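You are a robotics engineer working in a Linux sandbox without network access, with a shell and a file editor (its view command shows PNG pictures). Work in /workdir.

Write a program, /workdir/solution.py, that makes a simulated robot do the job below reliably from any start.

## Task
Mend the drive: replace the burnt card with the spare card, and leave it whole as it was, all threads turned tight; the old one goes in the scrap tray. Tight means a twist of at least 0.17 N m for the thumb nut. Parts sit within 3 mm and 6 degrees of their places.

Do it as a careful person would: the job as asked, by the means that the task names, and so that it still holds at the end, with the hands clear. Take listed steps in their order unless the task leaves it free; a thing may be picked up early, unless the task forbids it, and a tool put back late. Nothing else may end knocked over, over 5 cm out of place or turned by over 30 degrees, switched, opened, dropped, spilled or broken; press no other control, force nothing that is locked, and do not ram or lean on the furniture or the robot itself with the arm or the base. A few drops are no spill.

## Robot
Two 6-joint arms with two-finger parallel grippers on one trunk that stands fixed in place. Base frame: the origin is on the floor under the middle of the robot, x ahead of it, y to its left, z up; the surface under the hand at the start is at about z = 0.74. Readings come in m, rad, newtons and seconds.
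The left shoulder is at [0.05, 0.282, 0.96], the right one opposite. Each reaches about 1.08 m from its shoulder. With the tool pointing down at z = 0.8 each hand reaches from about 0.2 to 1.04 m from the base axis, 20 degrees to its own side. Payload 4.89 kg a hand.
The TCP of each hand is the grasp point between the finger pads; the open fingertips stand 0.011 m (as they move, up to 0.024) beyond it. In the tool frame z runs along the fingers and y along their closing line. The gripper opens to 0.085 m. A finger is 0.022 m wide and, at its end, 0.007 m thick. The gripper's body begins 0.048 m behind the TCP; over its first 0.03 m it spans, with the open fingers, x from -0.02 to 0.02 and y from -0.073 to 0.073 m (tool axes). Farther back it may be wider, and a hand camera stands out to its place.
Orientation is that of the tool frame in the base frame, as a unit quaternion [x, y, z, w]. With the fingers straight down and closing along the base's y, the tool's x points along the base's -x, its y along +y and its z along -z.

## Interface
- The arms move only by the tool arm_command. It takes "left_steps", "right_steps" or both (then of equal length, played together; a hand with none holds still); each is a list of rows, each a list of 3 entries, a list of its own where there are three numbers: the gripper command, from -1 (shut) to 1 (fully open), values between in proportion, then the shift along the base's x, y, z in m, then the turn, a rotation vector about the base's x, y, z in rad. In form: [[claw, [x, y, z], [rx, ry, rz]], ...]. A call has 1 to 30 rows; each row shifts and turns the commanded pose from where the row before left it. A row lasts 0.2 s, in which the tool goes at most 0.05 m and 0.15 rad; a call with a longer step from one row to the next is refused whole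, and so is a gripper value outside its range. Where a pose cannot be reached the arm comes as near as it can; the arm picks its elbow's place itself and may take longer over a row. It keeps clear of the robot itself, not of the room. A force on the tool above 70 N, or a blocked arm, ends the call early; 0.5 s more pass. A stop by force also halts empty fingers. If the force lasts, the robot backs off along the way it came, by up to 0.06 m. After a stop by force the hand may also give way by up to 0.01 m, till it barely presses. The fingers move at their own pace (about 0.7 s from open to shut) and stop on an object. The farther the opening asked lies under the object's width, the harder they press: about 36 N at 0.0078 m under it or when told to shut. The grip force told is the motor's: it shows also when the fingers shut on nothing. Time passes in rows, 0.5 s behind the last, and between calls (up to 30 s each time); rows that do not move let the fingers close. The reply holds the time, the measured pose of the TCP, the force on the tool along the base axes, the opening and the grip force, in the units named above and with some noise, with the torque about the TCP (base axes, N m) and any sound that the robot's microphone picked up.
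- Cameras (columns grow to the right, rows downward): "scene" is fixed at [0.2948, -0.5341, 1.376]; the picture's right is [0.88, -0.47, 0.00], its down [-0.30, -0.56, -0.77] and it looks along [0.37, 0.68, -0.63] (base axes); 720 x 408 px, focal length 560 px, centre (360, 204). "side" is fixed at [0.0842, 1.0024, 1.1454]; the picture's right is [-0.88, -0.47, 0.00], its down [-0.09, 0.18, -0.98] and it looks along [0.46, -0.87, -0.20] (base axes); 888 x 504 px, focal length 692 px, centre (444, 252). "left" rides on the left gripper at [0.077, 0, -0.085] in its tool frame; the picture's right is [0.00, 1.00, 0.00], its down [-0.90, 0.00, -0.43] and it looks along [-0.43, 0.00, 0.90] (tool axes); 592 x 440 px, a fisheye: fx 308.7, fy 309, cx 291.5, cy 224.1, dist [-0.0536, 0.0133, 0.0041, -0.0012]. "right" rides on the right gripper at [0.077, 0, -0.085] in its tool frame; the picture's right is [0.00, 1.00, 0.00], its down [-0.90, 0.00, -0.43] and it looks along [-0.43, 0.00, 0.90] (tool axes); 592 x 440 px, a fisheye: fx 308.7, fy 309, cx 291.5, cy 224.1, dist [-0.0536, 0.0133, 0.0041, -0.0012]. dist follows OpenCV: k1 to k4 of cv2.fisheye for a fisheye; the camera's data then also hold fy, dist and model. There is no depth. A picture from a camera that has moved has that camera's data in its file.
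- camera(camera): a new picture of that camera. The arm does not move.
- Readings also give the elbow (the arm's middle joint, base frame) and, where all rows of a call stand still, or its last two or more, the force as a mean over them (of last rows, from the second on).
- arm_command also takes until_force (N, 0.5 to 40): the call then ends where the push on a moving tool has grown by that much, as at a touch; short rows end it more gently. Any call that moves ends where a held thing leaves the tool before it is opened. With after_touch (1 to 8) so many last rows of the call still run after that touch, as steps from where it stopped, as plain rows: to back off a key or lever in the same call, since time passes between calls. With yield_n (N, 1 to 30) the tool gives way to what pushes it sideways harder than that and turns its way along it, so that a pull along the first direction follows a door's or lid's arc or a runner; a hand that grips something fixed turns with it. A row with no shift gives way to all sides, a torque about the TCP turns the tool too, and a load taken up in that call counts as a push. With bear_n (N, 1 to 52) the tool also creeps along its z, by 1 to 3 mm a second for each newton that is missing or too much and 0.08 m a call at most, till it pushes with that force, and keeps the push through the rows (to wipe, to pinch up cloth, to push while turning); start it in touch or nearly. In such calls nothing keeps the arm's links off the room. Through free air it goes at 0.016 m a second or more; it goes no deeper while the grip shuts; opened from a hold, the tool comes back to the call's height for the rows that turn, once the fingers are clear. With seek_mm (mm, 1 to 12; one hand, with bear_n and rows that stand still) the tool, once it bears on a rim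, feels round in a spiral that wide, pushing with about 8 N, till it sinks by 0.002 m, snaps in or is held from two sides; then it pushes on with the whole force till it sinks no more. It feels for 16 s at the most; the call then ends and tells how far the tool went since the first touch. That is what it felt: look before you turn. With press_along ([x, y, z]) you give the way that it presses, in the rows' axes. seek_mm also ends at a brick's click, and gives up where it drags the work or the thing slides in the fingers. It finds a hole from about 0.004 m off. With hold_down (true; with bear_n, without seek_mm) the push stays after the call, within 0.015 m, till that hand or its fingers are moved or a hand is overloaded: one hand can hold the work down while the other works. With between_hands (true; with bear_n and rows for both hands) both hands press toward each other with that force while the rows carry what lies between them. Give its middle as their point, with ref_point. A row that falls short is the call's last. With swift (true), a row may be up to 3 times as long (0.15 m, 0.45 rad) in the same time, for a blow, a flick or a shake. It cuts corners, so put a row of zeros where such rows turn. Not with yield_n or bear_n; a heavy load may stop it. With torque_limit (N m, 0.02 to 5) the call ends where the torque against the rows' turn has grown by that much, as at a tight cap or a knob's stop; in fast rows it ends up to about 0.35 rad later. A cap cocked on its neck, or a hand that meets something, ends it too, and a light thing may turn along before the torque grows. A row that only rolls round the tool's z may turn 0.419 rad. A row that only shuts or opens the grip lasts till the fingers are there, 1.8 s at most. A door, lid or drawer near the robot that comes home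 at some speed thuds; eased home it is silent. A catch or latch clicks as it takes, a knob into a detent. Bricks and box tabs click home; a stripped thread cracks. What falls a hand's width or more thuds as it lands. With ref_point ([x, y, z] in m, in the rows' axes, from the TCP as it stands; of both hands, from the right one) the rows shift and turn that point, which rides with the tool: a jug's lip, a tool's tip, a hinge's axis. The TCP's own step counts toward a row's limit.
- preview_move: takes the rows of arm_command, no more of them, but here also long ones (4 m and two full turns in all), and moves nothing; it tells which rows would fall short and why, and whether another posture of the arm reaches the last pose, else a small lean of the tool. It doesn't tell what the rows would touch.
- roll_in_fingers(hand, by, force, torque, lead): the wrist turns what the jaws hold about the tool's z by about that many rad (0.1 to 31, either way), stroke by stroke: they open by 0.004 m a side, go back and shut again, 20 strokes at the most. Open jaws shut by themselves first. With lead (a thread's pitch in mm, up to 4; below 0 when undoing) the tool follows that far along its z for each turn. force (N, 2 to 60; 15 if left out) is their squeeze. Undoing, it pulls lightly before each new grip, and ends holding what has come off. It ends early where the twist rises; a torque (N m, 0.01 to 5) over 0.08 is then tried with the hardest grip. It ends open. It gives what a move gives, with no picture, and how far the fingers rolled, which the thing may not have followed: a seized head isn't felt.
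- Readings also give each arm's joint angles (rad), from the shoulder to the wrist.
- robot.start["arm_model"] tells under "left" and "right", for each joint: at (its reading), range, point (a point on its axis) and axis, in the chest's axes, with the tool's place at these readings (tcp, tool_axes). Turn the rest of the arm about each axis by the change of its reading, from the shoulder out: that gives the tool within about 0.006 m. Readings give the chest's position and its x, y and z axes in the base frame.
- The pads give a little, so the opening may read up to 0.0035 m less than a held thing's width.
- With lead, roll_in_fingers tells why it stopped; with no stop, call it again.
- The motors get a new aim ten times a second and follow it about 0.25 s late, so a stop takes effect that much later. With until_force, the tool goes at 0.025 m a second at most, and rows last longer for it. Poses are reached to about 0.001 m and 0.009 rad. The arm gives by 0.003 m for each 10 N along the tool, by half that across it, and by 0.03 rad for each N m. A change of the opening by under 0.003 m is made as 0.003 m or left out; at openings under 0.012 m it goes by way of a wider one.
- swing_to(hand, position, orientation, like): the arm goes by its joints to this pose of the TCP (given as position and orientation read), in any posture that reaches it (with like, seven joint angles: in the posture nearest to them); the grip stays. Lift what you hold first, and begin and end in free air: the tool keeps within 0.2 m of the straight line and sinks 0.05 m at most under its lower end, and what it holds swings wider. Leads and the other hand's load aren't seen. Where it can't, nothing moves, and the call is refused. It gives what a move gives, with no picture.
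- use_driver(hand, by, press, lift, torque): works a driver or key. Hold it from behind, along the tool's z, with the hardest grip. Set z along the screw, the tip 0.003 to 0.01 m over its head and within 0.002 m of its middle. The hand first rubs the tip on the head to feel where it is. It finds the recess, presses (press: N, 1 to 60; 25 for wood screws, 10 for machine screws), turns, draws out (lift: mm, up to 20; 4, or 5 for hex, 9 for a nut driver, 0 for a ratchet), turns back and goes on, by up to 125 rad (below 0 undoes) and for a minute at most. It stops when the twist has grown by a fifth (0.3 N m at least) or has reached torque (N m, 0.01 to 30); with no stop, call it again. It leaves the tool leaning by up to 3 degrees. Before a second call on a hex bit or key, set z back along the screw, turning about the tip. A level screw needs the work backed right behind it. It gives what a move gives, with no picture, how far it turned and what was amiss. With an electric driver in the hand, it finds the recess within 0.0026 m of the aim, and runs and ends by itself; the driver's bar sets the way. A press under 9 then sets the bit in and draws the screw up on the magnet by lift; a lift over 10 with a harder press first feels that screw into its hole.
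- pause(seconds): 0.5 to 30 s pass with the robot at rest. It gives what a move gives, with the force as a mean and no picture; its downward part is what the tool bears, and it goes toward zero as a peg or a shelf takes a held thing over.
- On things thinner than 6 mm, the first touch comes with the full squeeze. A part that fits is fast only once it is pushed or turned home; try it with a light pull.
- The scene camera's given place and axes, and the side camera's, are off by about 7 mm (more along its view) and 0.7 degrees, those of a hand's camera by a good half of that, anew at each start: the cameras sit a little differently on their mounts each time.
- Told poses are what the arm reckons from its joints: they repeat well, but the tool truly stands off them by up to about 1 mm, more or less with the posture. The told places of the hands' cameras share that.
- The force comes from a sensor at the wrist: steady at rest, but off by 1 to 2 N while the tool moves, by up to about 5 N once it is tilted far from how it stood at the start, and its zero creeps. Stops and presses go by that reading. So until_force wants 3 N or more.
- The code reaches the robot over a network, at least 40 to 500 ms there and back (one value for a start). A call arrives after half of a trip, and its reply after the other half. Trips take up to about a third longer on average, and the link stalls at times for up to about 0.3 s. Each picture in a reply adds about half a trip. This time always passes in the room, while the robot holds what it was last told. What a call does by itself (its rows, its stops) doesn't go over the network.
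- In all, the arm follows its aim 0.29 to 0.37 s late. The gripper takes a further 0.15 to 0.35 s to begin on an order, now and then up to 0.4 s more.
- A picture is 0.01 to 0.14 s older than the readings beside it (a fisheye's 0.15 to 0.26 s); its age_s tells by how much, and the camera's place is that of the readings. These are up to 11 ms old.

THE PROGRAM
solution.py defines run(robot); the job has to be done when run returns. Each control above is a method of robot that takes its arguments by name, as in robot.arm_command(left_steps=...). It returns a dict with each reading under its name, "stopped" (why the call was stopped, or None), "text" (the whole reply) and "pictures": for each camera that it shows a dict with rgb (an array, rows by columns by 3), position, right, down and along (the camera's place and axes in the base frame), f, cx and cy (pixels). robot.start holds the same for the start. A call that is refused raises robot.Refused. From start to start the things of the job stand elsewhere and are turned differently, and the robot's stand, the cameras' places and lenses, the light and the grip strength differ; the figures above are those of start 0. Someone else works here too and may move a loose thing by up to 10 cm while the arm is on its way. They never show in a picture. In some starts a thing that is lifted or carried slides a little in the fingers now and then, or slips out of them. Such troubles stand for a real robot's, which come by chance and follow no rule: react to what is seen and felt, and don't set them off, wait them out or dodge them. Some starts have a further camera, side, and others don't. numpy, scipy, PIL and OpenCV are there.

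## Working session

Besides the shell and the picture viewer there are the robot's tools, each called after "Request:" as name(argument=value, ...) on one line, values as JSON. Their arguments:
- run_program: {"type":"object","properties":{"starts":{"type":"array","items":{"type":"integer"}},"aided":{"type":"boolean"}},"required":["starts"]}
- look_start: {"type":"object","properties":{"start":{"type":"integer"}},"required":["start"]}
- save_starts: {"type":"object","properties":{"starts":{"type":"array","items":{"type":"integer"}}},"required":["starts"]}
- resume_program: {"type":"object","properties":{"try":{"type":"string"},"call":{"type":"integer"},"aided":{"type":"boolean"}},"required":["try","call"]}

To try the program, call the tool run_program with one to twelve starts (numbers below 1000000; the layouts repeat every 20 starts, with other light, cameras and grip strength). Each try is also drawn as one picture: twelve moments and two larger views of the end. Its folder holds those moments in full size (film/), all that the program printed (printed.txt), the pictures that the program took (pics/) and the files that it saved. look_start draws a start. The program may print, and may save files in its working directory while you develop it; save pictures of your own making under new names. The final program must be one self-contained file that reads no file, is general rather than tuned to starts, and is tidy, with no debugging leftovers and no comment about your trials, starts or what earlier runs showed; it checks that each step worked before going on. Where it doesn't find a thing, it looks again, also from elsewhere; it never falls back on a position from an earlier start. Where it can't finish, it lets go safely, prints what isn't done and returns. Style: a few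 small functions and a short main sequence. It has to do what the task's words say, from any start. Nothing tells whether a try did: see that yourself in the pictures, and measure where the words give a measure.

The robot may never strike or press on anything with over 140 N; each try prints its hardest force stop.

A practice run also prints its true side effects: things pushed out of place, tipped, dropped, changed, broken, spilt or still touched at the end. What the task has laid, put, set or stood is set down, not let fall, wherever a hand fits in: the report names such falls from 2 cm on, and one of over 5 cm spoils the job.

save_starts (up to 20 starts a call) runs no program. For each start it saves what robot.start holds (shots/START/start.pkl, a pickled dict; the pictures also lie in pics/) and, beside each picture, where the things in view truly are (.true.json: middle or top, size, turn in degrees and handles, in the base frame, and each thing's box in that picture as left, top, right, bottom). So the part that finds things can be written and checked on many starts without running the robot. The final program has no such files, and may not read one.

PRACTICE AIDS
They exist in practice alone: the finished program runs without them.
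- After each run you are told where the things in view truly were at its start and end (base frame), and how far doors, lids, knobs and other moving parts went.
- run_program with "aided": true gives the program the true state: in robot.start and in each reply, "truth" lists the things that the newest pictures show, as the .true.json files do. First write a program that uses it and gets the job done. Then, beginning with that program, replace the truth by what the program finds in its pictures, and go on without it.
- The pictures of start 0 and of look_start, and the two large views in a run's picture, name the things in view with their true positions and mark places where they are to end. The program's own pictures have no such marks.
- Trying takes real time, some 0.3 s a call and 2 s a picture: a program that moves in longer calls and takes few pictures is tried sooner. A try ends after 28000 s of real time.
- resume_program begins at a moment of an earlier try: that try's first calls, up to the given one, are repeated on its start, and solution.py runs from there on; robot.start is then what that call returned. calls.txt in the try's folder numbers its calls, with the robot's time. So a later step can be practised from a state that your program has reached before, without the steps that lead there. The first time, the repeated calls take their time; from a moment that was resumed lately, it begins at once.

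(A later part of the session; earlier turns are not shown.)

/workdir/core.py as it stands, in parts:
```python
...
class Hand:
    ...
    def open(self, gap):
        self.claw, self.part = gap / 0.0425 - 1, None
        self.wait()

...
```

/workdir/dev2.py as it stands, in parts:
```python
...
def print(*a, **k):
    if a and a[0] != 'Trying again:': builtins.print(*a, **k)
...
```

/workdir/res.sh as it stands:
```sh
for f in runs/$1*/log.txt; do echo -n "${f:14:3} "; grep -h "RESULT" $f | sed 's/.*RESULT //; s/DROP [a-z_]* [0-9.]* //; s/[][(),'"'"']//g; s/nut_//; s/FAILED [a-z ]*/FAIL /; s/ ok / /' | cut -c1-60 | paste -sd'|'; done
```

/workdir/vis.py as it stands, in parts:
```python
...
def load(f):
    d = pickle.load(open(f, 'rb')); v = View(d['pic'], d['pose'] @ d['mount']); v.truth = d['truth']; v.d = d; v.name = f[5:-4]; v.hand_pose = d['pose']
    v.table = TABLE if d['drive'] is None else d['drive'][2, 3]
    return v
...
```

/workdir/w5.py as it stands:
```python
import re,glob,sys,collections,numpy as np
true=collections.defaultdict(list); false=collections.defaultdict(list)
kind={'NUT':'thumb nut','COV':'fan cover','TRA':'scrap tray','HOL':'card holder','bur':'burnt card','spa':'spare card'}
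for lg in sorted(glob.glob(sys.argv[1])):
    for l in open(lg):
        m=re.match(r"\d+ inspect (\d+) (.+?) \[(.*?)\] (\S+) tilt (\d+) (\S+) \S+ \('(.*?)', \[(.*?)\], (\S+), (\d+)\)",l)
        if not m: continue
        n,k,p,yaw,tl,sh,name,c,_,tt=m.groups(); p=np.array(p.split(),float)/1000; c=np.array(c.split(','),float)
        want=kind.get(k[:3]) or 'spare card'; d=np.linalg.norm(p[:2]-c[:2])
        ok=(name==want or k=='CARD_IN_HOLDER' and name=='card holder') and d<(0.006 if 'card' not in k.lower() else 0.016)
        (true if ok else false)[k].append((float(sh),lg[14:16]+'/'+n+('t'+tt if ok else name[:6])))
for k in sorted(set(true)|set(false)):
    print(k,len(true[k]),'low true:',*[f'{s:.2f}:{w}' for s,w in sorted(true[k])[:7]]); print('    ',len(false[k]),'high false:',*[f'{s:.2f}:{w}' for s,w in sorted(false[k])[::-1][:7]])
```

Request:
run_program(starts=[61,63,65,67,69,71,73,74,76,77,78,80], aided=true)

```text
start 61: the program ran to its end; ended at 1862 s after 965 calls; force stops 0; side effects: none; picture: runs/030_start61/film.png
truly, at the start (base frame, m): fan cover middle [0.609, 0.1, 0.82], turned -90.0 degrees; red card middle [0.604, 0.169, 0.78], turned -90.0 degrees; red card middle [0.604, 0.123, 0.78], turned -90.0 degrees; red card middle [0.604, 0.077, 0.78], turned -90.0 degrees; spare card middle [0.492, -0.074, 0.77], turned -115.0 degrees; thumb nut middle [0.609, 0.21, 0.82], turned -90.0 degrees; thumb nut middle [0.609, -0.01, 0.82], turned -90.0 degrees; burnt card middle [0.604, 0.031, 0.78], turned -90.0 degrees; scrap tray top [0.651, 0.291, 0.744], turned -38.0 degrees; card holder middle [0.497, -0.076, 0.751], turned -115.0 degrees; scrap tray middle [0.651, 0.291, 0.754], turned -38.0 degrees
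truly, at the end (base frame, m): fan cover middle [0.61, 0.101, 0.82], turned -90.0 degrees; red card middle [0.604, 0.169, 0.78], turned -90.0 degrees; red card middle [0.604, 0.123, 0.78], turned -90.0 degrees; red card middle [0.604, 0.077, 0.78], turned -90.0 degrees; spare card middle [0.604, 0.031, 0.78], turned -90.0 degrees; thumb nut middle [0.609, -0.01, 0.82], turned 4.0 degrees; thumb nut middle [0.545, 0.056, 0.752], turned -133.0 degrees; burnt card middle [0.649, 0.286, 0.75], turned -89.0 degrees; scrap tray top [0.649, 0.287, 0.744], turned -37.0 degrees; scrap tray middle [0.649, 0.287, 0.754], turned -37.0 degrees
nut_off:ok nut_off:ok cover_off:ok scrap:ok spare:ok cover_on:ok nut_on:ok nut_on:FAILED something is in the way of the right hand

start 63: the program ran to its end; ended at 2089 s after 992 calls; force stops 0; side effects: none; picture: runs/030_start63/film.png
truly, at the start (base frame, m): fan cover middle [0.659, 0.05, 0.82], turned -90.0 degrees; red card middle [0.654, 0.119, 0.78], turned -90.0 degrees; red card middle [0.654, 0.073, 0.78], turned -90.0 degrees; red card middle [0.654, 0.027, 0.78], turned -90.0 degrees; spare card middle [0.541, -0.106, 0.77], turned -59.0 degrees; thumb nut middle [0.659, 0.16, 0.82], turned -90.0 degrees; thumb nut middle [0.659, -0.06, 0.82], turned -90.0 degrees; burnt card middle [0.654, -0.019, 0.78], turned -90.0 degrees; scrap tray top [0.677, 0.248, 0.744], turned 88.0 degrees; scrap tray middle [0.677, 0.248, 0.754], turned 88.0 degrees; card holder middle [0.546, -0.103, 0.751], turned -59.0 degrees; leaflet middle [0.881, -0.026, 0.873], turned -89.0 degrees
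truly, at the end (base frame, m): fan cover middle [0.659, 0.049, 0.82], turned -90.0 degrees; red card middle [0.654, 0.119, 0.78], turned -90.0 degrees; red card middle [0.654, 0.073, 0.78], turned -90.0 degrees; red card middle [0.654, 0.027, 0.78], turned -90.0 degrees; spare card middle [0.653, -0.019, 0.78], turned -90.0 degrees; thumb nut middle [0.659, 0.16, 0.82], turned 97.0 degrees; thumb nut middle [0.659, -0.06, 0.82], turned -28.0 degrees; burnt card middle [0.674, 0.247, 0.75], turned 90.0 degrees; scrap tray top [0.677, 0.248, 0.744], turned 88.0 degrees; scrap tray middle [0.677, 0.248, 0.754], turned 88.0 degrees
nut_off:ok nut_off:ok cover_off:ok scrap:ok spare:ok cover_on:ok nut_on:ok nut_on:ok

start 65: the program ran to its end; ended at 2192 s after 977 calls; force stops 0; side effects: drive nut on the floor; picture: runs/030_start65/film.png
truly, at the start (base frame, m): fan cover middle [0.609, -0.05, 0.82], turned -90.0 degrees; red card middle [0.604, 0.019, 0.78], turned -90.0 degrees; red card middle [0.604, -0.027, 0.78], turned -90.0 degrees; red card middle [0.604, -0.073, 0.78], turned -90.0 degrees; spare card middle [0.654, -0.268, 0.77], turned -94.0 degrees; thumb nut middle [0.609, 0.06, 0.82], turned -90.0 degrees; thumb nut middle [0.609, -0.16, 0.82], turned -90.0 degrees; burnt card middle [0.604, -0.119, 0.78], turned -90.0 degrees; scrap tray top [0.594, 0.18, 0.744], turned -90.0 degrees; scrap tray middle [0.594, 0.18, 0.754], turned -90.0 degrees; card holder middle [0.659, -0.268, 0.751], turned -94.0 degrees; leaflet middle [0.84, -0.111, 0.873], turned -83.0 degrees
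truly, at the end (base frame, m): fan cover middle [0.609, -0.05, 0.82], turned -90.0 degrees; red card middle [0.604, 0.019, 0.78], turned -90.0 degrees; red card middle [0.604, -0.027, 0.78], turned -90.0 degrees; red card middle [0.604, -0.073, 0.78], turned -90.0 degrees; spare card middle [0.603, -0.119, 0.78], turned -90.0 degrees; thumb nut middle [0.419, 0.728, 0.006], turned 23.0 degrees; thumb nut middle [0.609, -0.16, 0.82], turned 52.0 degrees; burnt card middle [0.59, 0.181, 0.75], turned 1.0 degrees; scrap tray top [0.594, 0.18, 0.744], turned -90.0 degrees; card holder middle [0.658, -0.268, 0.751], turned -94.0 degrees; scrap tray middle [0.594, 0.18, 0.754], turned -90.0 degrees
nut_off:ok nut_off:ok cover_off:ok scrap:ok spare:ok cover_on:ok nut_on:ok nut_on:FAILED the thumb nut is not found

start 67: the program ran to its end; ended at 1877 s after 949 calls; force stops 0; side effects: none; picture: runs/030_start67/film.png
truly, at the start (base frame, m): fan cover middle [0.609, 0.0, 0.82], turned -90.0 degrees; red card middle [0.604, 0.069, 0.78], turned -90.0 degrees; red card middle [0.604, 0.023, 0.78], turned -90.0 degrees; red card middle [0.604, -0.023, 0.78], turned -90.0 degrees; spare card middle [0.51, -0.179, 0.77], turned -59.0 degrees; thumb nut middle [0.609, 0.11, 0.82], turned -90.0 degrees; thumb nut middle [0.609, -0.11, 0.82], turned -90.0 degrees; burnt card middle [0.604, -0.069, 0.78], turned -90.0 degrees; scrap tray top [0.617, 0.203, 0.744], turned 158.0 degrees; scrap tray middle [0.617, 0.203, 0.754], turned 158.0 degrees; card holder middle [0.515, -0.176, 0.751], turned -59.0 degrees
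truly, at the end (base frame, m): fan cover middle [0.608, -0.001, 0.82], turned -90.0 degrees; red card middle [0.604, 0.069, 0.78], turned -90.0 degrees; red card middle [0.604, 0.023, 0.78], turned -90.0 degrees; red card middle [0.604, -0.023, 0.78], turned -90.0 degrees; spare card middle [0.604, -0.069, 0.78], turned -90.0 degrees; thumb nut middle [0.609, 0.11, 0.82], turned 160.0 degrees; thumb nut middle [0.609, -0.11, 0.82], turned -25.0 degrees; burnt card middle [0.613, 0.205, 0.75], turned 90.0 degrees; scrap tray top [0.617, 0.203, 0.744], turned 159.0 degrees; card holder middle [0.481, -0.203, 0.751], turned -27.0 degrees; scrap tray middle [0.617, 0.203, 0.754], turned 159.0 degrees
nut_off:ok nut_off:ok cover_off:ok scrap:ok spare:ok cover_on:ok nut_on:ok nut_on:ok

start 69: the program ran to its end; ended at 3551 s after 1588 calls; force stops 0; side effects: none; picture: runs/030_start69/film.png
truly, at the start (base frame, m): fan cover middle [0.559, -0.05, 0.82], turned -90.0 degrees; red card middle [0.554, 0.019, 0.78], turned -90.0 degrees; red card middle [0.554, -0.027, 0.78], turned -90.0 degrees; red card middle [0.554, -0.073, 0.78], turned -90.0 degrees; spare card middle [0.423, -0.173, 0.77], turned -98.0 degrees; thumb nut middle [0.559, 0.06, 0.82], turned -90.0 degrees; thumb nut middle [0.559, -0.16, 0.82], turned -90.0 degrees; burnt card middle [0.554, -0.119, 0.78], turned -90.0 degrees; scrap tray top [0.544, 0.18, 0.744], turned -90.0 degrees; scrap tray middle [0.544, 0.18, 0.754], turned -90.0 degrees; leaflet middle [0.784, -0.022, 0.873], turned -107.0 degrees; card holder middle [0.428, -0.174, 0.751], turned -98.0 degrees
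truly, at the end (base frame, m): fan cover middle [0.559, -0.05, 0.82], turned -90.0 degrees; red card middle [0.554, 0.019, 0.78], turned -90.0 degrees; red card middle [0.554, -0.027, 0.78], turned -90.0 degrees; red card middle [0.554, -0.073, 0.78], turned -90.0 degrees; spare card middle [0.553, -0.118, 0.78], turned -90.0 degrees; thumb nut middle [0.559, 0.06, 0.82], turned -159.0 degrees; thumb nut middle [0.421, -0.146, 0.752], turned -176.0 degrees; burnt card middle [0.539, 0.19, 0.75], turned -90.0 degrees; scrap tray top [0.544, 0.194, 0.744], turned -85.0 degrees; scrap tray middle [0.544, 0.194, 0.754], turned -85.0 degrees; card holder middle [0.41, -0.185, 0.751], turned -88.0 degrees
nut_off:FAILED something is in the way of the right hand nut_off:ok cover_off:ok scrap:ok spare:ok cover_on:ok nut_on:ok

start 71: the program ran to its end; ended at 2182 s after 964 calls; force stops 0; side effects: none; picture: runs/030_start71/film.png
truly, at the start (base frame, m): fan cover middle [0.609, 0.0, 0.82], turned -90.0 degrees; red card middle [0.604, 0.069, 0.78], turned -90.0 degrees; red card middle [0.604, 0.023, 0.78], turned -90.0 degrees; red card middle [0.604, -0.023, 0.78], turned -90.0 degrees; spare card middle [0.592, -0.222, 0.77], turned -85.0 degrees; thumb nut middle [0.609, 0.11, 0.82], turned -90.0 degrees; thumb nut middle [0.609, -0.11, 0.82], turned -90.0 degrees; burnt card middle [0.604, -0.069, 0.78], turned -90.0 degrees; scrap tray top [0.594, 0.23, 0.744], turned -90.0 degrees; scrap tray middle [0.594, 0.23, 0.754], turned -90.0 degrees; card holder middle [0.598, -0.222, 0.751], turned -85.0 degrees; leaflet middle [0.853, 0.125, 0.873], turned -92.0 degrees
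truly, at the end (base frame, m): fan cover middle [0.609, 0.001, 0.82], turned -90.0 degrees; red card middle [0.604, 0.069, 0.78], turned -90.0 degrees; red card middle [0.604, 0.023, 0.78], turned -90.0 degrees; red card middle [0.604, -0.023, 0.78], turned -90.0 degrees; spare card middle [0.605, -0.069, 0.78], turned -90.0 degrees; thumb nut middle [0.609, 0.11, 0.82], turned -62.0 degrees; thumb nut middle [0.609, -0.11, 0.82], turned -141.0 degrees; burnt card middle [0.589, 0.231, 0.75], turned -180.0 degrees; scrap tray top [0.594, 0.23, 0.744], turned -90.0 degrees; scrap tray middle [0.594, 0.23, 0.754], turned -90.0 degrees; card holder middle [0.596, -0.222, 0.751], turned -86.0 degrees
nut_off:ok nut_off:ok cover_off:ok scrap:ok spare:ok cover_on:ok nut_on:ok nut_on:ok

start 73: the program ran to its end; ended at 679 s after 377 calls; force stops 0; side effects: none; picture: runs/030_start73/film.png
truly, at the start (base frame, m): fan cover middle [0.609, 0.05, 0.82], turned -90.0 degrees; red card middle [0.604, 0.119, 0.78], turned -90.0 degrees; red card middle [0.604, 0.073, 0.78], turned -90.0 degrees; red card middle [0.604, 0.027, 0.78], turned -90.0 degrees; spare card middle [0.576, -0.145, 0.77], turned -72.0 degrees; thumb nut middle [0.609, 0.16, 0.82], turned -90.0 degrees; thumb nut middle [0.609, -0.06, 0.82], turned -90.0 degrees; burnt card middle [0.604, -0.019, 0.78], turned -90.0 degrees; scrap tray top [0.706, -0.016, 0.744], turned 177.0 degrees; card holder middle [0.581, -0.143, 0.751], turned -72.0 degrees; scrap tray middle [0.706, -0.016, 0.754], turned 177.0 degrees; leaflet middle [0.895, -0.036, 0.873], turned -94.0 degrees
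truly, at the end (base frame, m): fan cover middle [0.485, 0.034, 0.753], turned -69.0 degrees; red card middle [0.604, 0.119, 0.78], turned -90.0 degrees; red card middle [0.604, 0.073, 0.78], turned -90.0 degrees; red card middle [0.604, 0.027, 0.78], turned -90.0 degrees; spare card middle [0.576, -0.145, 0.77], turned -72.0 degrees; thumb nut middle [0.512, 0.16, 0.746], turned 160.0 degrees; thumb nut middle [0.485, -0.06, 0.746], turned -156.0 degrees; burnt card middle [0.604, -0.019, 0.78], turned -90.0 degrees; scrap tray top [0.706, -0.016, 0.744], turned 177.0 degrees; card holder middle [0.581, -0.143, 0.751], turned -72.0 degrees
nut_off:ok nut_off:ok cover_off:FAILED the fan cover is not found

start 74: the program ran to its end; ended at 1963 s after 942 calls; force stops 0; side effects: none; picture: runs/030_start74/film.png
truly, at the start (base frame, m): fan cover middle [0.609, 0.0, 0.82], turned -90.0 degrees; red card middle [0.604, 0.069, 0.78], turned -90.0 degrees; red card middle [0.604, 0.023, 0.78], turned -90.0 degrees; red card middle [0.604, -0.023, 0.78], turned -90.0 degrees; spare card middle [0.607, -0.193, 0.77], turned -121.0 degrees; thumb nut middle [0.609, 0.11, 0.82], turned -90.0 degrees; thumb nut middle [0.609, -0.11, 0.82], turned -90.0 degrees; burnt card middle [0.604, -0.069, 0.78], turned -90.0 degrees; scrap tray top [0.631, 0.204, 0.744], turned -32.0 degrees; card holder middle [0.612, -0.195, 0.751], turned -121.0 degrees; scrap tray middle [0.631, 0.204, 0.754], turned -32.0 degrees; leaflet middle [0.878, 0.0, 0.873], turned -91.0 degrees
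truly, at the end (base frame, m): fan cover middle [0.609, 0.001, 0.82], turned -90.0 degrees; red card middle [0.604, 0.069, 0.78], turned -90.0 degrees; red card middle [0.604, 0.023, 0.78], turned -90.0 degrees; red card middle [0.604, -0.023, 0.78], turned -90.0 degrees; spare card middle [0.605, -0.069, 0.781], turned -90.0 degrees; thumb nut middle [0.609, 0.11, 0.82], turned 121.0 degrees; thumb nut middle [0.609, -0.11, 0.82], turned 171.0 degrees; burnt card middle [0.628, 0.201, 0.75], turned -89.0 degrees; scrap tray top [0.63, 0.2, 0.744], turned -31.0 degrees; card holder middle [0.611, -0.194, 0.751], turned -121.0 degrees; scrap tray middle [0.63, 0.2, 0.754], turned -31.0 degrees
nut_off:ok nut_off:ok cover_off:ok scrap:ok spare:ok cover_on:ok nut_on:ok nut_on:ok

start 76: the program ran to its end; ended at 2217 s after 970 calls; force stops 0; side effects: none; picture: runs/030_start76/film.png
truly, at the start (base frame, m): fan cover middle [0.609, -0.05, 0.82], turned -90.0 degrees; red card middle [0.604, 0.019, 0.78], turned -90.0 degrees; red card middle [0.604, -0.027, 0.78], turned -90.0 degrees; red card middle [0.604, -0.073, 0.78], turned -90.0 degrees; spare card middle [0.703, -0.127, 0.77], turned -97.0 degrees; thumb nut middle [0.609, 0.06, 0.82], turned -90.0 degrees; thumb nut middle [0.609, -0.16, 0.82], turned -90.0 degrees; burnt card middle [0.604, -0.119, 0.78], turned -90.0 degrees; scrap tray top [0.584, 0.148, 0.744], turned -170.0 degrees; scrap tray middle [0.584, 0.148, 0.754], turned -170.0 degrees; card holder middle [0.708, -0.128, 0.751], turned -97.0 degrees
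truly, at the end (base frame, m): fan cover middle [0.609, -0.049, 0.82], turned -90.0 degrees; red card middle [0.604, 0.019, 0.78], turned -90.0 degrees; red card middle [0.604, -0.027, 0.78], turned -90.0 degrees; red card middle [0.604, -0.073, 0.78], turned -90.0 degrees; spare card middle [0.354, -0.15, 0.746], turned 0.0 degrees; thumb nut middle [0.609, -0.16, 0.82], turned -106.0 degrees; thumb nut middle [0.609, 0.06, 0.82], turned 155.0 degrees; burnt card middle [0.582, 0.148, 0.75], turned 89.0 degrees; scrap tray top [0.584, 0.148, 0.744], turned -170.0 degrees; scrap tray middle [0.584, 0.148, 0.754], turned -170.0 degrees
nut_off:ok nut_off:ok cover_off:ok scrap:ok spare:FAILED the right arm does not get to its place cover_on:ok nut_on:ok nut_on:ok

start 77: the program ran to its end; ended at 1965 s after 955 calls; force stops 0; side effects: none; picture: runs/030_start77/film.png
truly, at the start (base frame, m): fan cover middle [0.609, 0.05, 0.82], turned -90.0 degrees; red card middle [0.604, 0.119, 0.78], turned -90.0 degrees; red card middle [0.604, 0.073, 0.78], turned -90.0 degrees; red card middle [0.604, 0.027, 0.78], turned -90.0 degrees; spare card middle [0.448, -0.029, 0.77], turned -120.0 degrees; thumb nut middle [0.609, 0.16, 0.82], turned -90.0 degrees; thumb nut middle [0.609, -0.06, 0.82], turned -90.0 degrees; burnt card middle [0.604, -0.019, 0.78], turned -90.0 degrees; scrap tray top [0.614, 0.252, 0.744], turned -158.0 degrees; scrap tray middle [0.614, 0.252, 0.754], turned -158.0 degrees; card holder middle [0.453, -0.032, 0.751], turned -120.0 degrees
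truly, at the end (base frame, m): fan cover middle [0.609, 0.05, 0.82], turned -90.0 degrees; red card middle [0.604, 0.119, 0.78], turned -90.0 degrees; red card middle [0.604, 0.073, 0.78], turned -90.0 degrees; red card middle [0.604, 0.027, 0.78], turned -90.0 degrees; spare card middle [0.325, -0.13, 0.746], turned 0.0 degrees; thumb nut middle [0.609, 0.16, 0.82], turned 162.0 degrees; thumb nut middle [0.609, -0.06, 0.82], turned -28.0 degrees; burnt card middle [0.613, 0.247, 0.75], turned 90.0 degrees; scrap tray top [0.615, 0.248, 0.744], turned -159.0 degrees; scrap tray middle [0.615, 0.248, 0.754], turned -159.0 degrees
nut_off:ok nut_off:ok cover_off:ok scrap:ok spare:FAILED the right arm does not get to its place cover_on:ok nut_on:ok nut_on:ok

start 78: the program ran to its end; ended at 1300 s after 586 calls; force stops 0; side effects: drive nut on the floor; picture: runs/030_start78/film.png
truly, at the start (base frame, m): fan cover middle [0.659, 0.0, 0.82], turned -90.0 degrees; red card middle [0.654, 0.069, 0.78], turned -90.0 degrees; red card middle [0.654, 0.023, 0.78], turned -90.0 degrees; red card middle [0.654, -0.023, 0.78], turned -90.0 degrees; spare card middle [0.557, -0.189, 0.77], turned -86.0 degrees; thumb nut middle [0.659, 0.11, 0.82], turned -90.0 degrees; thumb nut middle [0.659, -0.11, 0.82], turned -90.0 degrees; burnt card middle [0.654, -0.069, 0.78], turned -90.0 degrees; scrap tray top [0.644, 0.23, 0.744], turned -90.0 degrees; card holder middle [0.563, -0.189, 0.751], turned -86.0 degrees; scrap tray middle [0.644, 0.23, 0.754], turned -90.0 degrees; leaflet middle [0.912, 0.01, 0.873], turned -73.0 degrees
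truly, at the end (base frame, m): fan cover middle [0.585, -0.019, 0.763], turned -89.0 degrees; red card middle [0.654, 0.069, 0.78], turned -90.0 degrees; red card middle [0.654, 0.023, 0.78], turned -90.0 degrees; red card middle [0.654, -0.023, 0.78], turned -90.0 degrees; spare card middle [0.557, -0.189, 0.77], turned -86.0 degrees; thumb nut middle [0.519, 0.111, 0.746], turned -152.0 degrees; thumb nut middle [1.127, -0.872, 0.012], turned -93.0 degrees; burnt card middle [0.654, -0.069, 0.78], turned -90.0 degrees; scrap tray top [0.644, 0.23, 0.744], turned -90.0 degrees; scrap tray middle [0.644, 0.23, 0.754], turned -90.0 degrees; card holder middle [0.563, -0.189, 0.751], turned -86.0 degrees
nut_off:FAILED the right arm does not get to its place nut_off:ok cover_off:FAILED the fan cover is not found

start 80: the program ran to its end; ended at 1108 s after 521 calls; force stops 0; side effects: none; picture: runs/030_start80/film.png
truly, at the start (base frame, m): fan cover middle [0.609, 0.0, 0.82], turned -90.0 degrees; red card middle [0.604, 0.069, 0.78], turned -90.0 degrees; red card middle [0.604, 0.023, 0.78], turned -90.0 degrees; red card middle [0.604, -0.023, 0.78], turned -90.0 degrees; spare card middle [0.689, -0.154, 0.77], turned -103.0 degrees; thumb nut middle [0.609, 0.11, 0.82], turned -90.0 degrees; thumb nut middle [0.609, -0.11, 0.82], turned -90.0 degrees; burnt card middle [0.604, -0.069, 0.78], turned -90.0 degrees; scrap tray top [0.695, 0.143, 0.744], turned 94.0 degrees; card holder middle [0.694, -0.155, 0.751], turned -103.0 degrees; scrap tray middle [0.695, 0.143, 0.754], turned 94.0 degrees; leaflet middle [0.925, 0.055, 0.873], turned -88.0 degrees
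truly, at the end (base frame, m): fan cover middle [0.651, -0.008, 0.804], turned -111.0 degrees; red card middle [0.604, 0.069, 0.78], turned -90.0 degrees; red card middle [0.604, 0.023, 0.78], turned -90.0 degrees; red card middle [0.604, -0.023, 0.78], turned -90.0 degrees; spare card middle [0.689, -0.154, 0.77], turned -103.0 degrees; thumb nut middle [0.509, 0.11, 0.746], turned 29.0 degrees; thumb nut middle [0.509, -0.11, 0.746], turned -124.0 degrees; burnt card middle [0.604, -0.069, 0.78], turned -90.0 degrees; scrap tray top [0.695, 0.143, 0.744], turned 94.0 degrees
nut_off:ok nut_off:ok cover_off:FAILED the fan cover is not found
```

```bash
cd /workdir; bash res.sh 030; grep -H "MOVE FAILED" runs/030*/log.txt | cut -c15-330; python w5.py 'runs/030*/log.txt' | grep -v "^     0"
```

```text
61/ off 205 -23 -107 80 0 2|off 402 None 4|cover_off 107 -147 1 13 0 2|scrap 102 -115 -6 6 90 2|spare 194 -118 -173 30 1 2|cover_on 67  0|on 285 -64 -44 12 90 3|on FAIL 366  8
63/ off 214 0 -110 85 0 2|off 264 -99 -73 6 0 3|cover_off 107 -87 -1 18 3 2|scrap 102 -125 279 6 90 2|spare 473 -119 -268 6 90 3|cover_on 68  0|on 328 -73 38 6 180 3|on 390 -185 259 6 180 3
65/ off 419 -66 -70 7 180 4|off 266 -99 -111 7 0 2|cover_off 128 -89 3 19 3 2|scrap 164 -123 127 8 87 3|spare 325 95 -80 7 90 3|cover_on 67  0|on 237 -79 57 7 0 2|on FAIL 438  0
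67/ off 342 -64 -106 6 180 3|off 208 -83 106 6 0 2|cover_off 105 -76 -1 18 5 2|scrap 103 -106 297 6 90 2|spare 502 -73 -162 6 90 4|cover_on 64  0|on 206 -144 27 6 0 2|on 208 -89 110 6 0 2
69/ off FAIL 1758 -138 -97 12 90 9|off 213 -13 109 83 41 2|cover_off 107 0 0 80 0 2|scrap 106 -87 -17 6 90 2|spare 600 -73 -106 9 84 5|cover_on 143  1|on 480 12 146 12 90 5
71/ off 237 -86 -107 6 0 2|off 355 -69 -45 6 180 4|cover_off 131 -117 4 13 0 2|scrap 166 -93 169 7 90 3|spare 422 -128 -155 6 90 3|cover_on 73  0|on 249 -84 -51 6 180 2|on 387 -139 -85 6 180 3
73/ off 209 -75 -101 6 0 2|off 211 -157 111 6 0 2|cover_off FAIL 163 -124 -16 13 180 2
74/ off 393 -67 -87 6 180 4|off 215 -84 101 6 0 2|cover_off 108 -149 0 18 3 2|scrap 104 -122 -34 6 90 2|spare 459 -50 -127 12 79 3|cover_on 72  0|on 234 -81 -146 6 0 2|on 236 -47 111 11 0 2
76/ off 377 -85 -78 6 180 3|off 383 -120 144 6 180 3|cover_off 113 -1 0 80 0 2|scrap 114 -69 3 9 94 2|spare FAIL 304 77 -113 6 90 2|cover_on 162  1|on 371 -121 -51 6 180 3|on 231 -107 68 6 0 2
77/ off 196 0 -110 85 0 2|off 150  0|cover_off 101 -66 1 20 11 2|scrap 94 -99 -36 6 90 2|spare FAIL 356 -109 -73 6 90 2|cover_on 76  0|on 202 -102 -116 6 0 2|on 660 0 -110 80 0 4
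78/ off FAIL 636 -9 -109 85 90 3|off 230 -91 111 6 0 2|cover_off FAIL 326 -74 -19 23 107 3
80/ off 322 -78 -119 6 0 4|off 357 -146 111 6 180 3|cover_off FAIL 321 42 -8 64 18 2
76/log.txt:1443 MOVE FAILED [ 0.27 -0.38  0.89] [ 0.26 -0.41  0.89] -1.1 [-0.49 -0.8   0.    2.69  1.89  1.57  0.46] by 0.003 m and 0.017 rad) right joints allow a turn about the tool's z of: [2.443, 0.0] chest position: [-0.0001, 0.0002, 0.9599] chest axes: [[1.0, 0.0, 0.0], [0.0, 1.0, -0.0001], [0.0, 0.0001, 1.0]
77/log.txt:1012 MOVE FAILED [ 0.32 -0.16  0.79] [ 0.32 -0.09  0.83] -1.571232074933923 [-0.36  0.45  0.    2.78  2.61  0.57  0.86] rt by 0.004 m and 0.0 rad) right joints allow a turn about the tool's z of: [2.094, -3.84] chest position: [0.0001, -0.0, 0.9599] chest axes: [[1.0, 0.0, 0.0], [0.0, 1.0, 0.0001], [0.0,
78/log.txt:737 MOVE FAILED [ 0.88 -0.03  0.87] [ 0.56 -0.11  0.99] -0.0002072410972301827 [0.33 1.35 0.   0.09 1.43 1.7  0.33] hort by 0.021 m and 0.0 rad) right joints allow a turn about the tool's z of: [2.618, -3.316] chest position: [0.0, 0.0002, 0.96] chest axes: [[1.0, 0.0, 0.0001], [0.0, 1.0, 0.0], [-0.0001,
CARD_IN_HOLDER 16 low true: 0.94:65/82t0 0.95:65/99t0 0.96:67/99t0 0.97:61/76t0 0.97:61/81t0 0.97:63/74t0 0.97:63/91t0
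COVER 33 low true: 0.73:73/36t0 0.78:65/103t0 0.78:67/45t0 0.80:74/103t0 0.80:77/81t0 0.81:71/102t0 0.81:71/48t0
HOLDER 9 low true: 0.91:65/95t0 0.97:67/95t0 0.98:63/87t0 0.98:69/224t0 0.98:74/94t0 0.98:77/75t0 0.99:69/244t0
NUT 78 low true: 0.72:69/184t41 0.73:77/136t0 0.73:77/16t0 0.74:77/132t0 0.74:77/90t0 0.76:61/25t0 0.76:71/26t0
     1 high false: 0.56:78/64burnt 
NUT_ON_RIM 20 low true: 0.73:61/98t90 0.73:77/127t90 0.74:61/128t90 0.75:61/108t90 0.76:61/133t90 0.78:61/118t90 0.79:61/113t90
     1 high false: 0.71:69/148thumb 
NUT_UPTURNED 15 low true: 0.83:76/108t180 0.85:76/38t180 0.86:76/22t180 0.87:65/22t180 0.89:67/25t180 0.89:71/106t180 0.92:63/104t180
TRAY 9 low true: 0.85:65/65t0 0.87:61/60t0 0.87:69/198t0 0.87:71/60t0 0.91:74/59t0 0.91:76/58t0 0.92:67/56t0
burnt card0.022 3 low true: 0.88:76/64t94 0.91:67/62t90 0.95:63/58t90
burnt card0.04 8 low true: 0.85:74/65t90 0.86:69/204t90 0.88:77/46t90 0.90:61/66t90 0.92:65/76t88 0.93:71/66t90 0.95:65/71t87
spare card0.022 7 low true: 0.78:71/89t90 0.84:74/89t79 0.85:69/219t84 0.86:65/90t90 0.87:69/231t90 0.87:69/239t90 0.88:63/82t90
spare card0.04 4 low true: 0.87:67/90t90 0.88:77/70t90 0.92:67/77t90 0.92:76/78t90
```

```bash
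cd /workdir; show(){ awk -v pat="$2" '$0~pat{p=1} p&&/RESULT/{exit} p' runs/030_start$1/log.txt | grep -v "^ \|Traceback\|^$\| search " | head -${3:-12} | cut -c1-160; }; show 67 "DROP plug_spare" 16; echo; show 69 "DROP take_off_nut" 70 | grep -v rejected | head -14; python - <<'E'
from vis import *
last=None
for f in sorted(glob.glob('runs/030_start67/*.pkl')):
    d=pickle.load(open(f,'rb')); T=[(np.round(t['centre'],3).tolist(),t['yaw']) for t in d['truth'] if t['name']=='card holder' and 'centre' in t]
    if T and (last is None or abs(T[0][1]-last[0][1])>1): print(f[17:],T); last=T
E
```

```text
949 EVENT DROP plug_spare 0.2 ([-73, -162, 6], 90)
949 EVENT 949 the spare card slipped out of the fingers
974 rejected 73 CARD [593.5 -66.7 767.9] 176.4 tilt 48 0.36 8.3 ('thumb nut', [0.508, -0.097, 0.746], 1.0, 0)
1006 inspect 77 spare card0.04 [ 533.5 -162.2  740.1] -135.0 tilt 0 0.92 9.4 ('spare card', [0.535, -0.162, 0.746], -45.0, 90)
1044     set_down [3] True [-244.6 -112.    27.2] [0.5 0.7 1.5]
1070 inspect 82 HOLDER [ 478.6 -199.6  743.3] 62.6 tilt 0 1.0 1.2 ('card holder', [0.48, -0.2, 0.751], -27.0, 0)
1103     insert [5] True [-133.7 -211.    78.1] [3.  1.9 1.2]
1106     insert [8, 4, [0, 0, -1]] True [-132.7 -211.9   70.6] [2.3 1.6 0.8]
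1107     insert [5] True [-132.6 -212.    70.5] [2.7 1.5 0.9]
1107 EVENT 1107 the spare card does not go onto its seat
1124     set_down [3] True [-254.6  -99.4   56.4] [ 1.7 -0.1  2.9]
1152 rejected 87 spare card0.04 [ 486.1 -209.4  749.9] 63.1 tilt 0 0.55 36.0 ('card holder', [0.48, -0.202, 0.751], -27.0, 0)
1197 inspect 90 spare card0.04 [379.1 -96.  740.1] -1.2 tilt 0 0.87 11.8 ('spare card', [0.38, -0.096, 0.746], 89.0, 90)
1240     set_down [3] True [-207.9 -272.9   27.2] [0.6 0.5 1.4]
1264 inspect 95 HOLDER [ 479.  -201.5  743.4] 63.0 tilt 0 0.97 1.3 ('card holder', [0.48, -0.202, 0.751], -27.0, 0)
1298     insert [5] True [-133.5 -213.    73.9] [2.6 1.4 1. ]

247 EVENT DROP take_off_nut 0.078 ([-138, -97, 12], 90)
247 EVENT 247 the thumb nut slipped out of the fingers
349 inspect 28 NUT_ON_RIM [ 421.  -144.1  739.8] 93.7 tilt 0 0.87 4.6 ('thumb nut', [0.421, -0.146, 0.752], -176.0, 90)
369     approach [6] True [-137.2  -96.1   44.5] [-0.3  0.2  1.4]
369 EVENT 369 something is in the way of the right hand
464 inspect 40 NUT_ON_RIM [ 421.1 -143.9  739.8] 94.0 tilt 0 0.84 4.4 ('thumb nut', [0.421, -0.146, 0.752], -176.0, 90)
484     approach [6] True [-138.   -96.1   45.5] [0.  0.2 1.2]
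484 EVENT 484 something is in the way of the right hand
806 inspect 76 NUT_ON_RIM [ 421.2 -144.   739.8] 94.2 tilt 0 0.84 5.1 ('thumb nut', [0.421, -0.146, 0.752], -176.0, 90)
827     approach [6] True [-137.2  -96.2   44.6] [0.2 1.  1.5]
827 EVENT 827 something is in the way of the right hand
1181 inspect 112 NUT_ON_RIM [ 421.1 -144.   739.8] 93.6 tilt 0 0.85 8.1 ('thumb nut', [0.421, -0.146, 0.752], -176.0, 90)
1203     approach [6] True [-138.1  -96.4   45.4] [0.2 0.1 1.2]
1203 EVENT 1203 something is in the way of the right hand
000_l_calibrate.pkl [([0.515, -0.176, 0.751], -59.0)]
069_r_dropped.pkl [([0.48, -0.2, 0.751], -27.0)]
```

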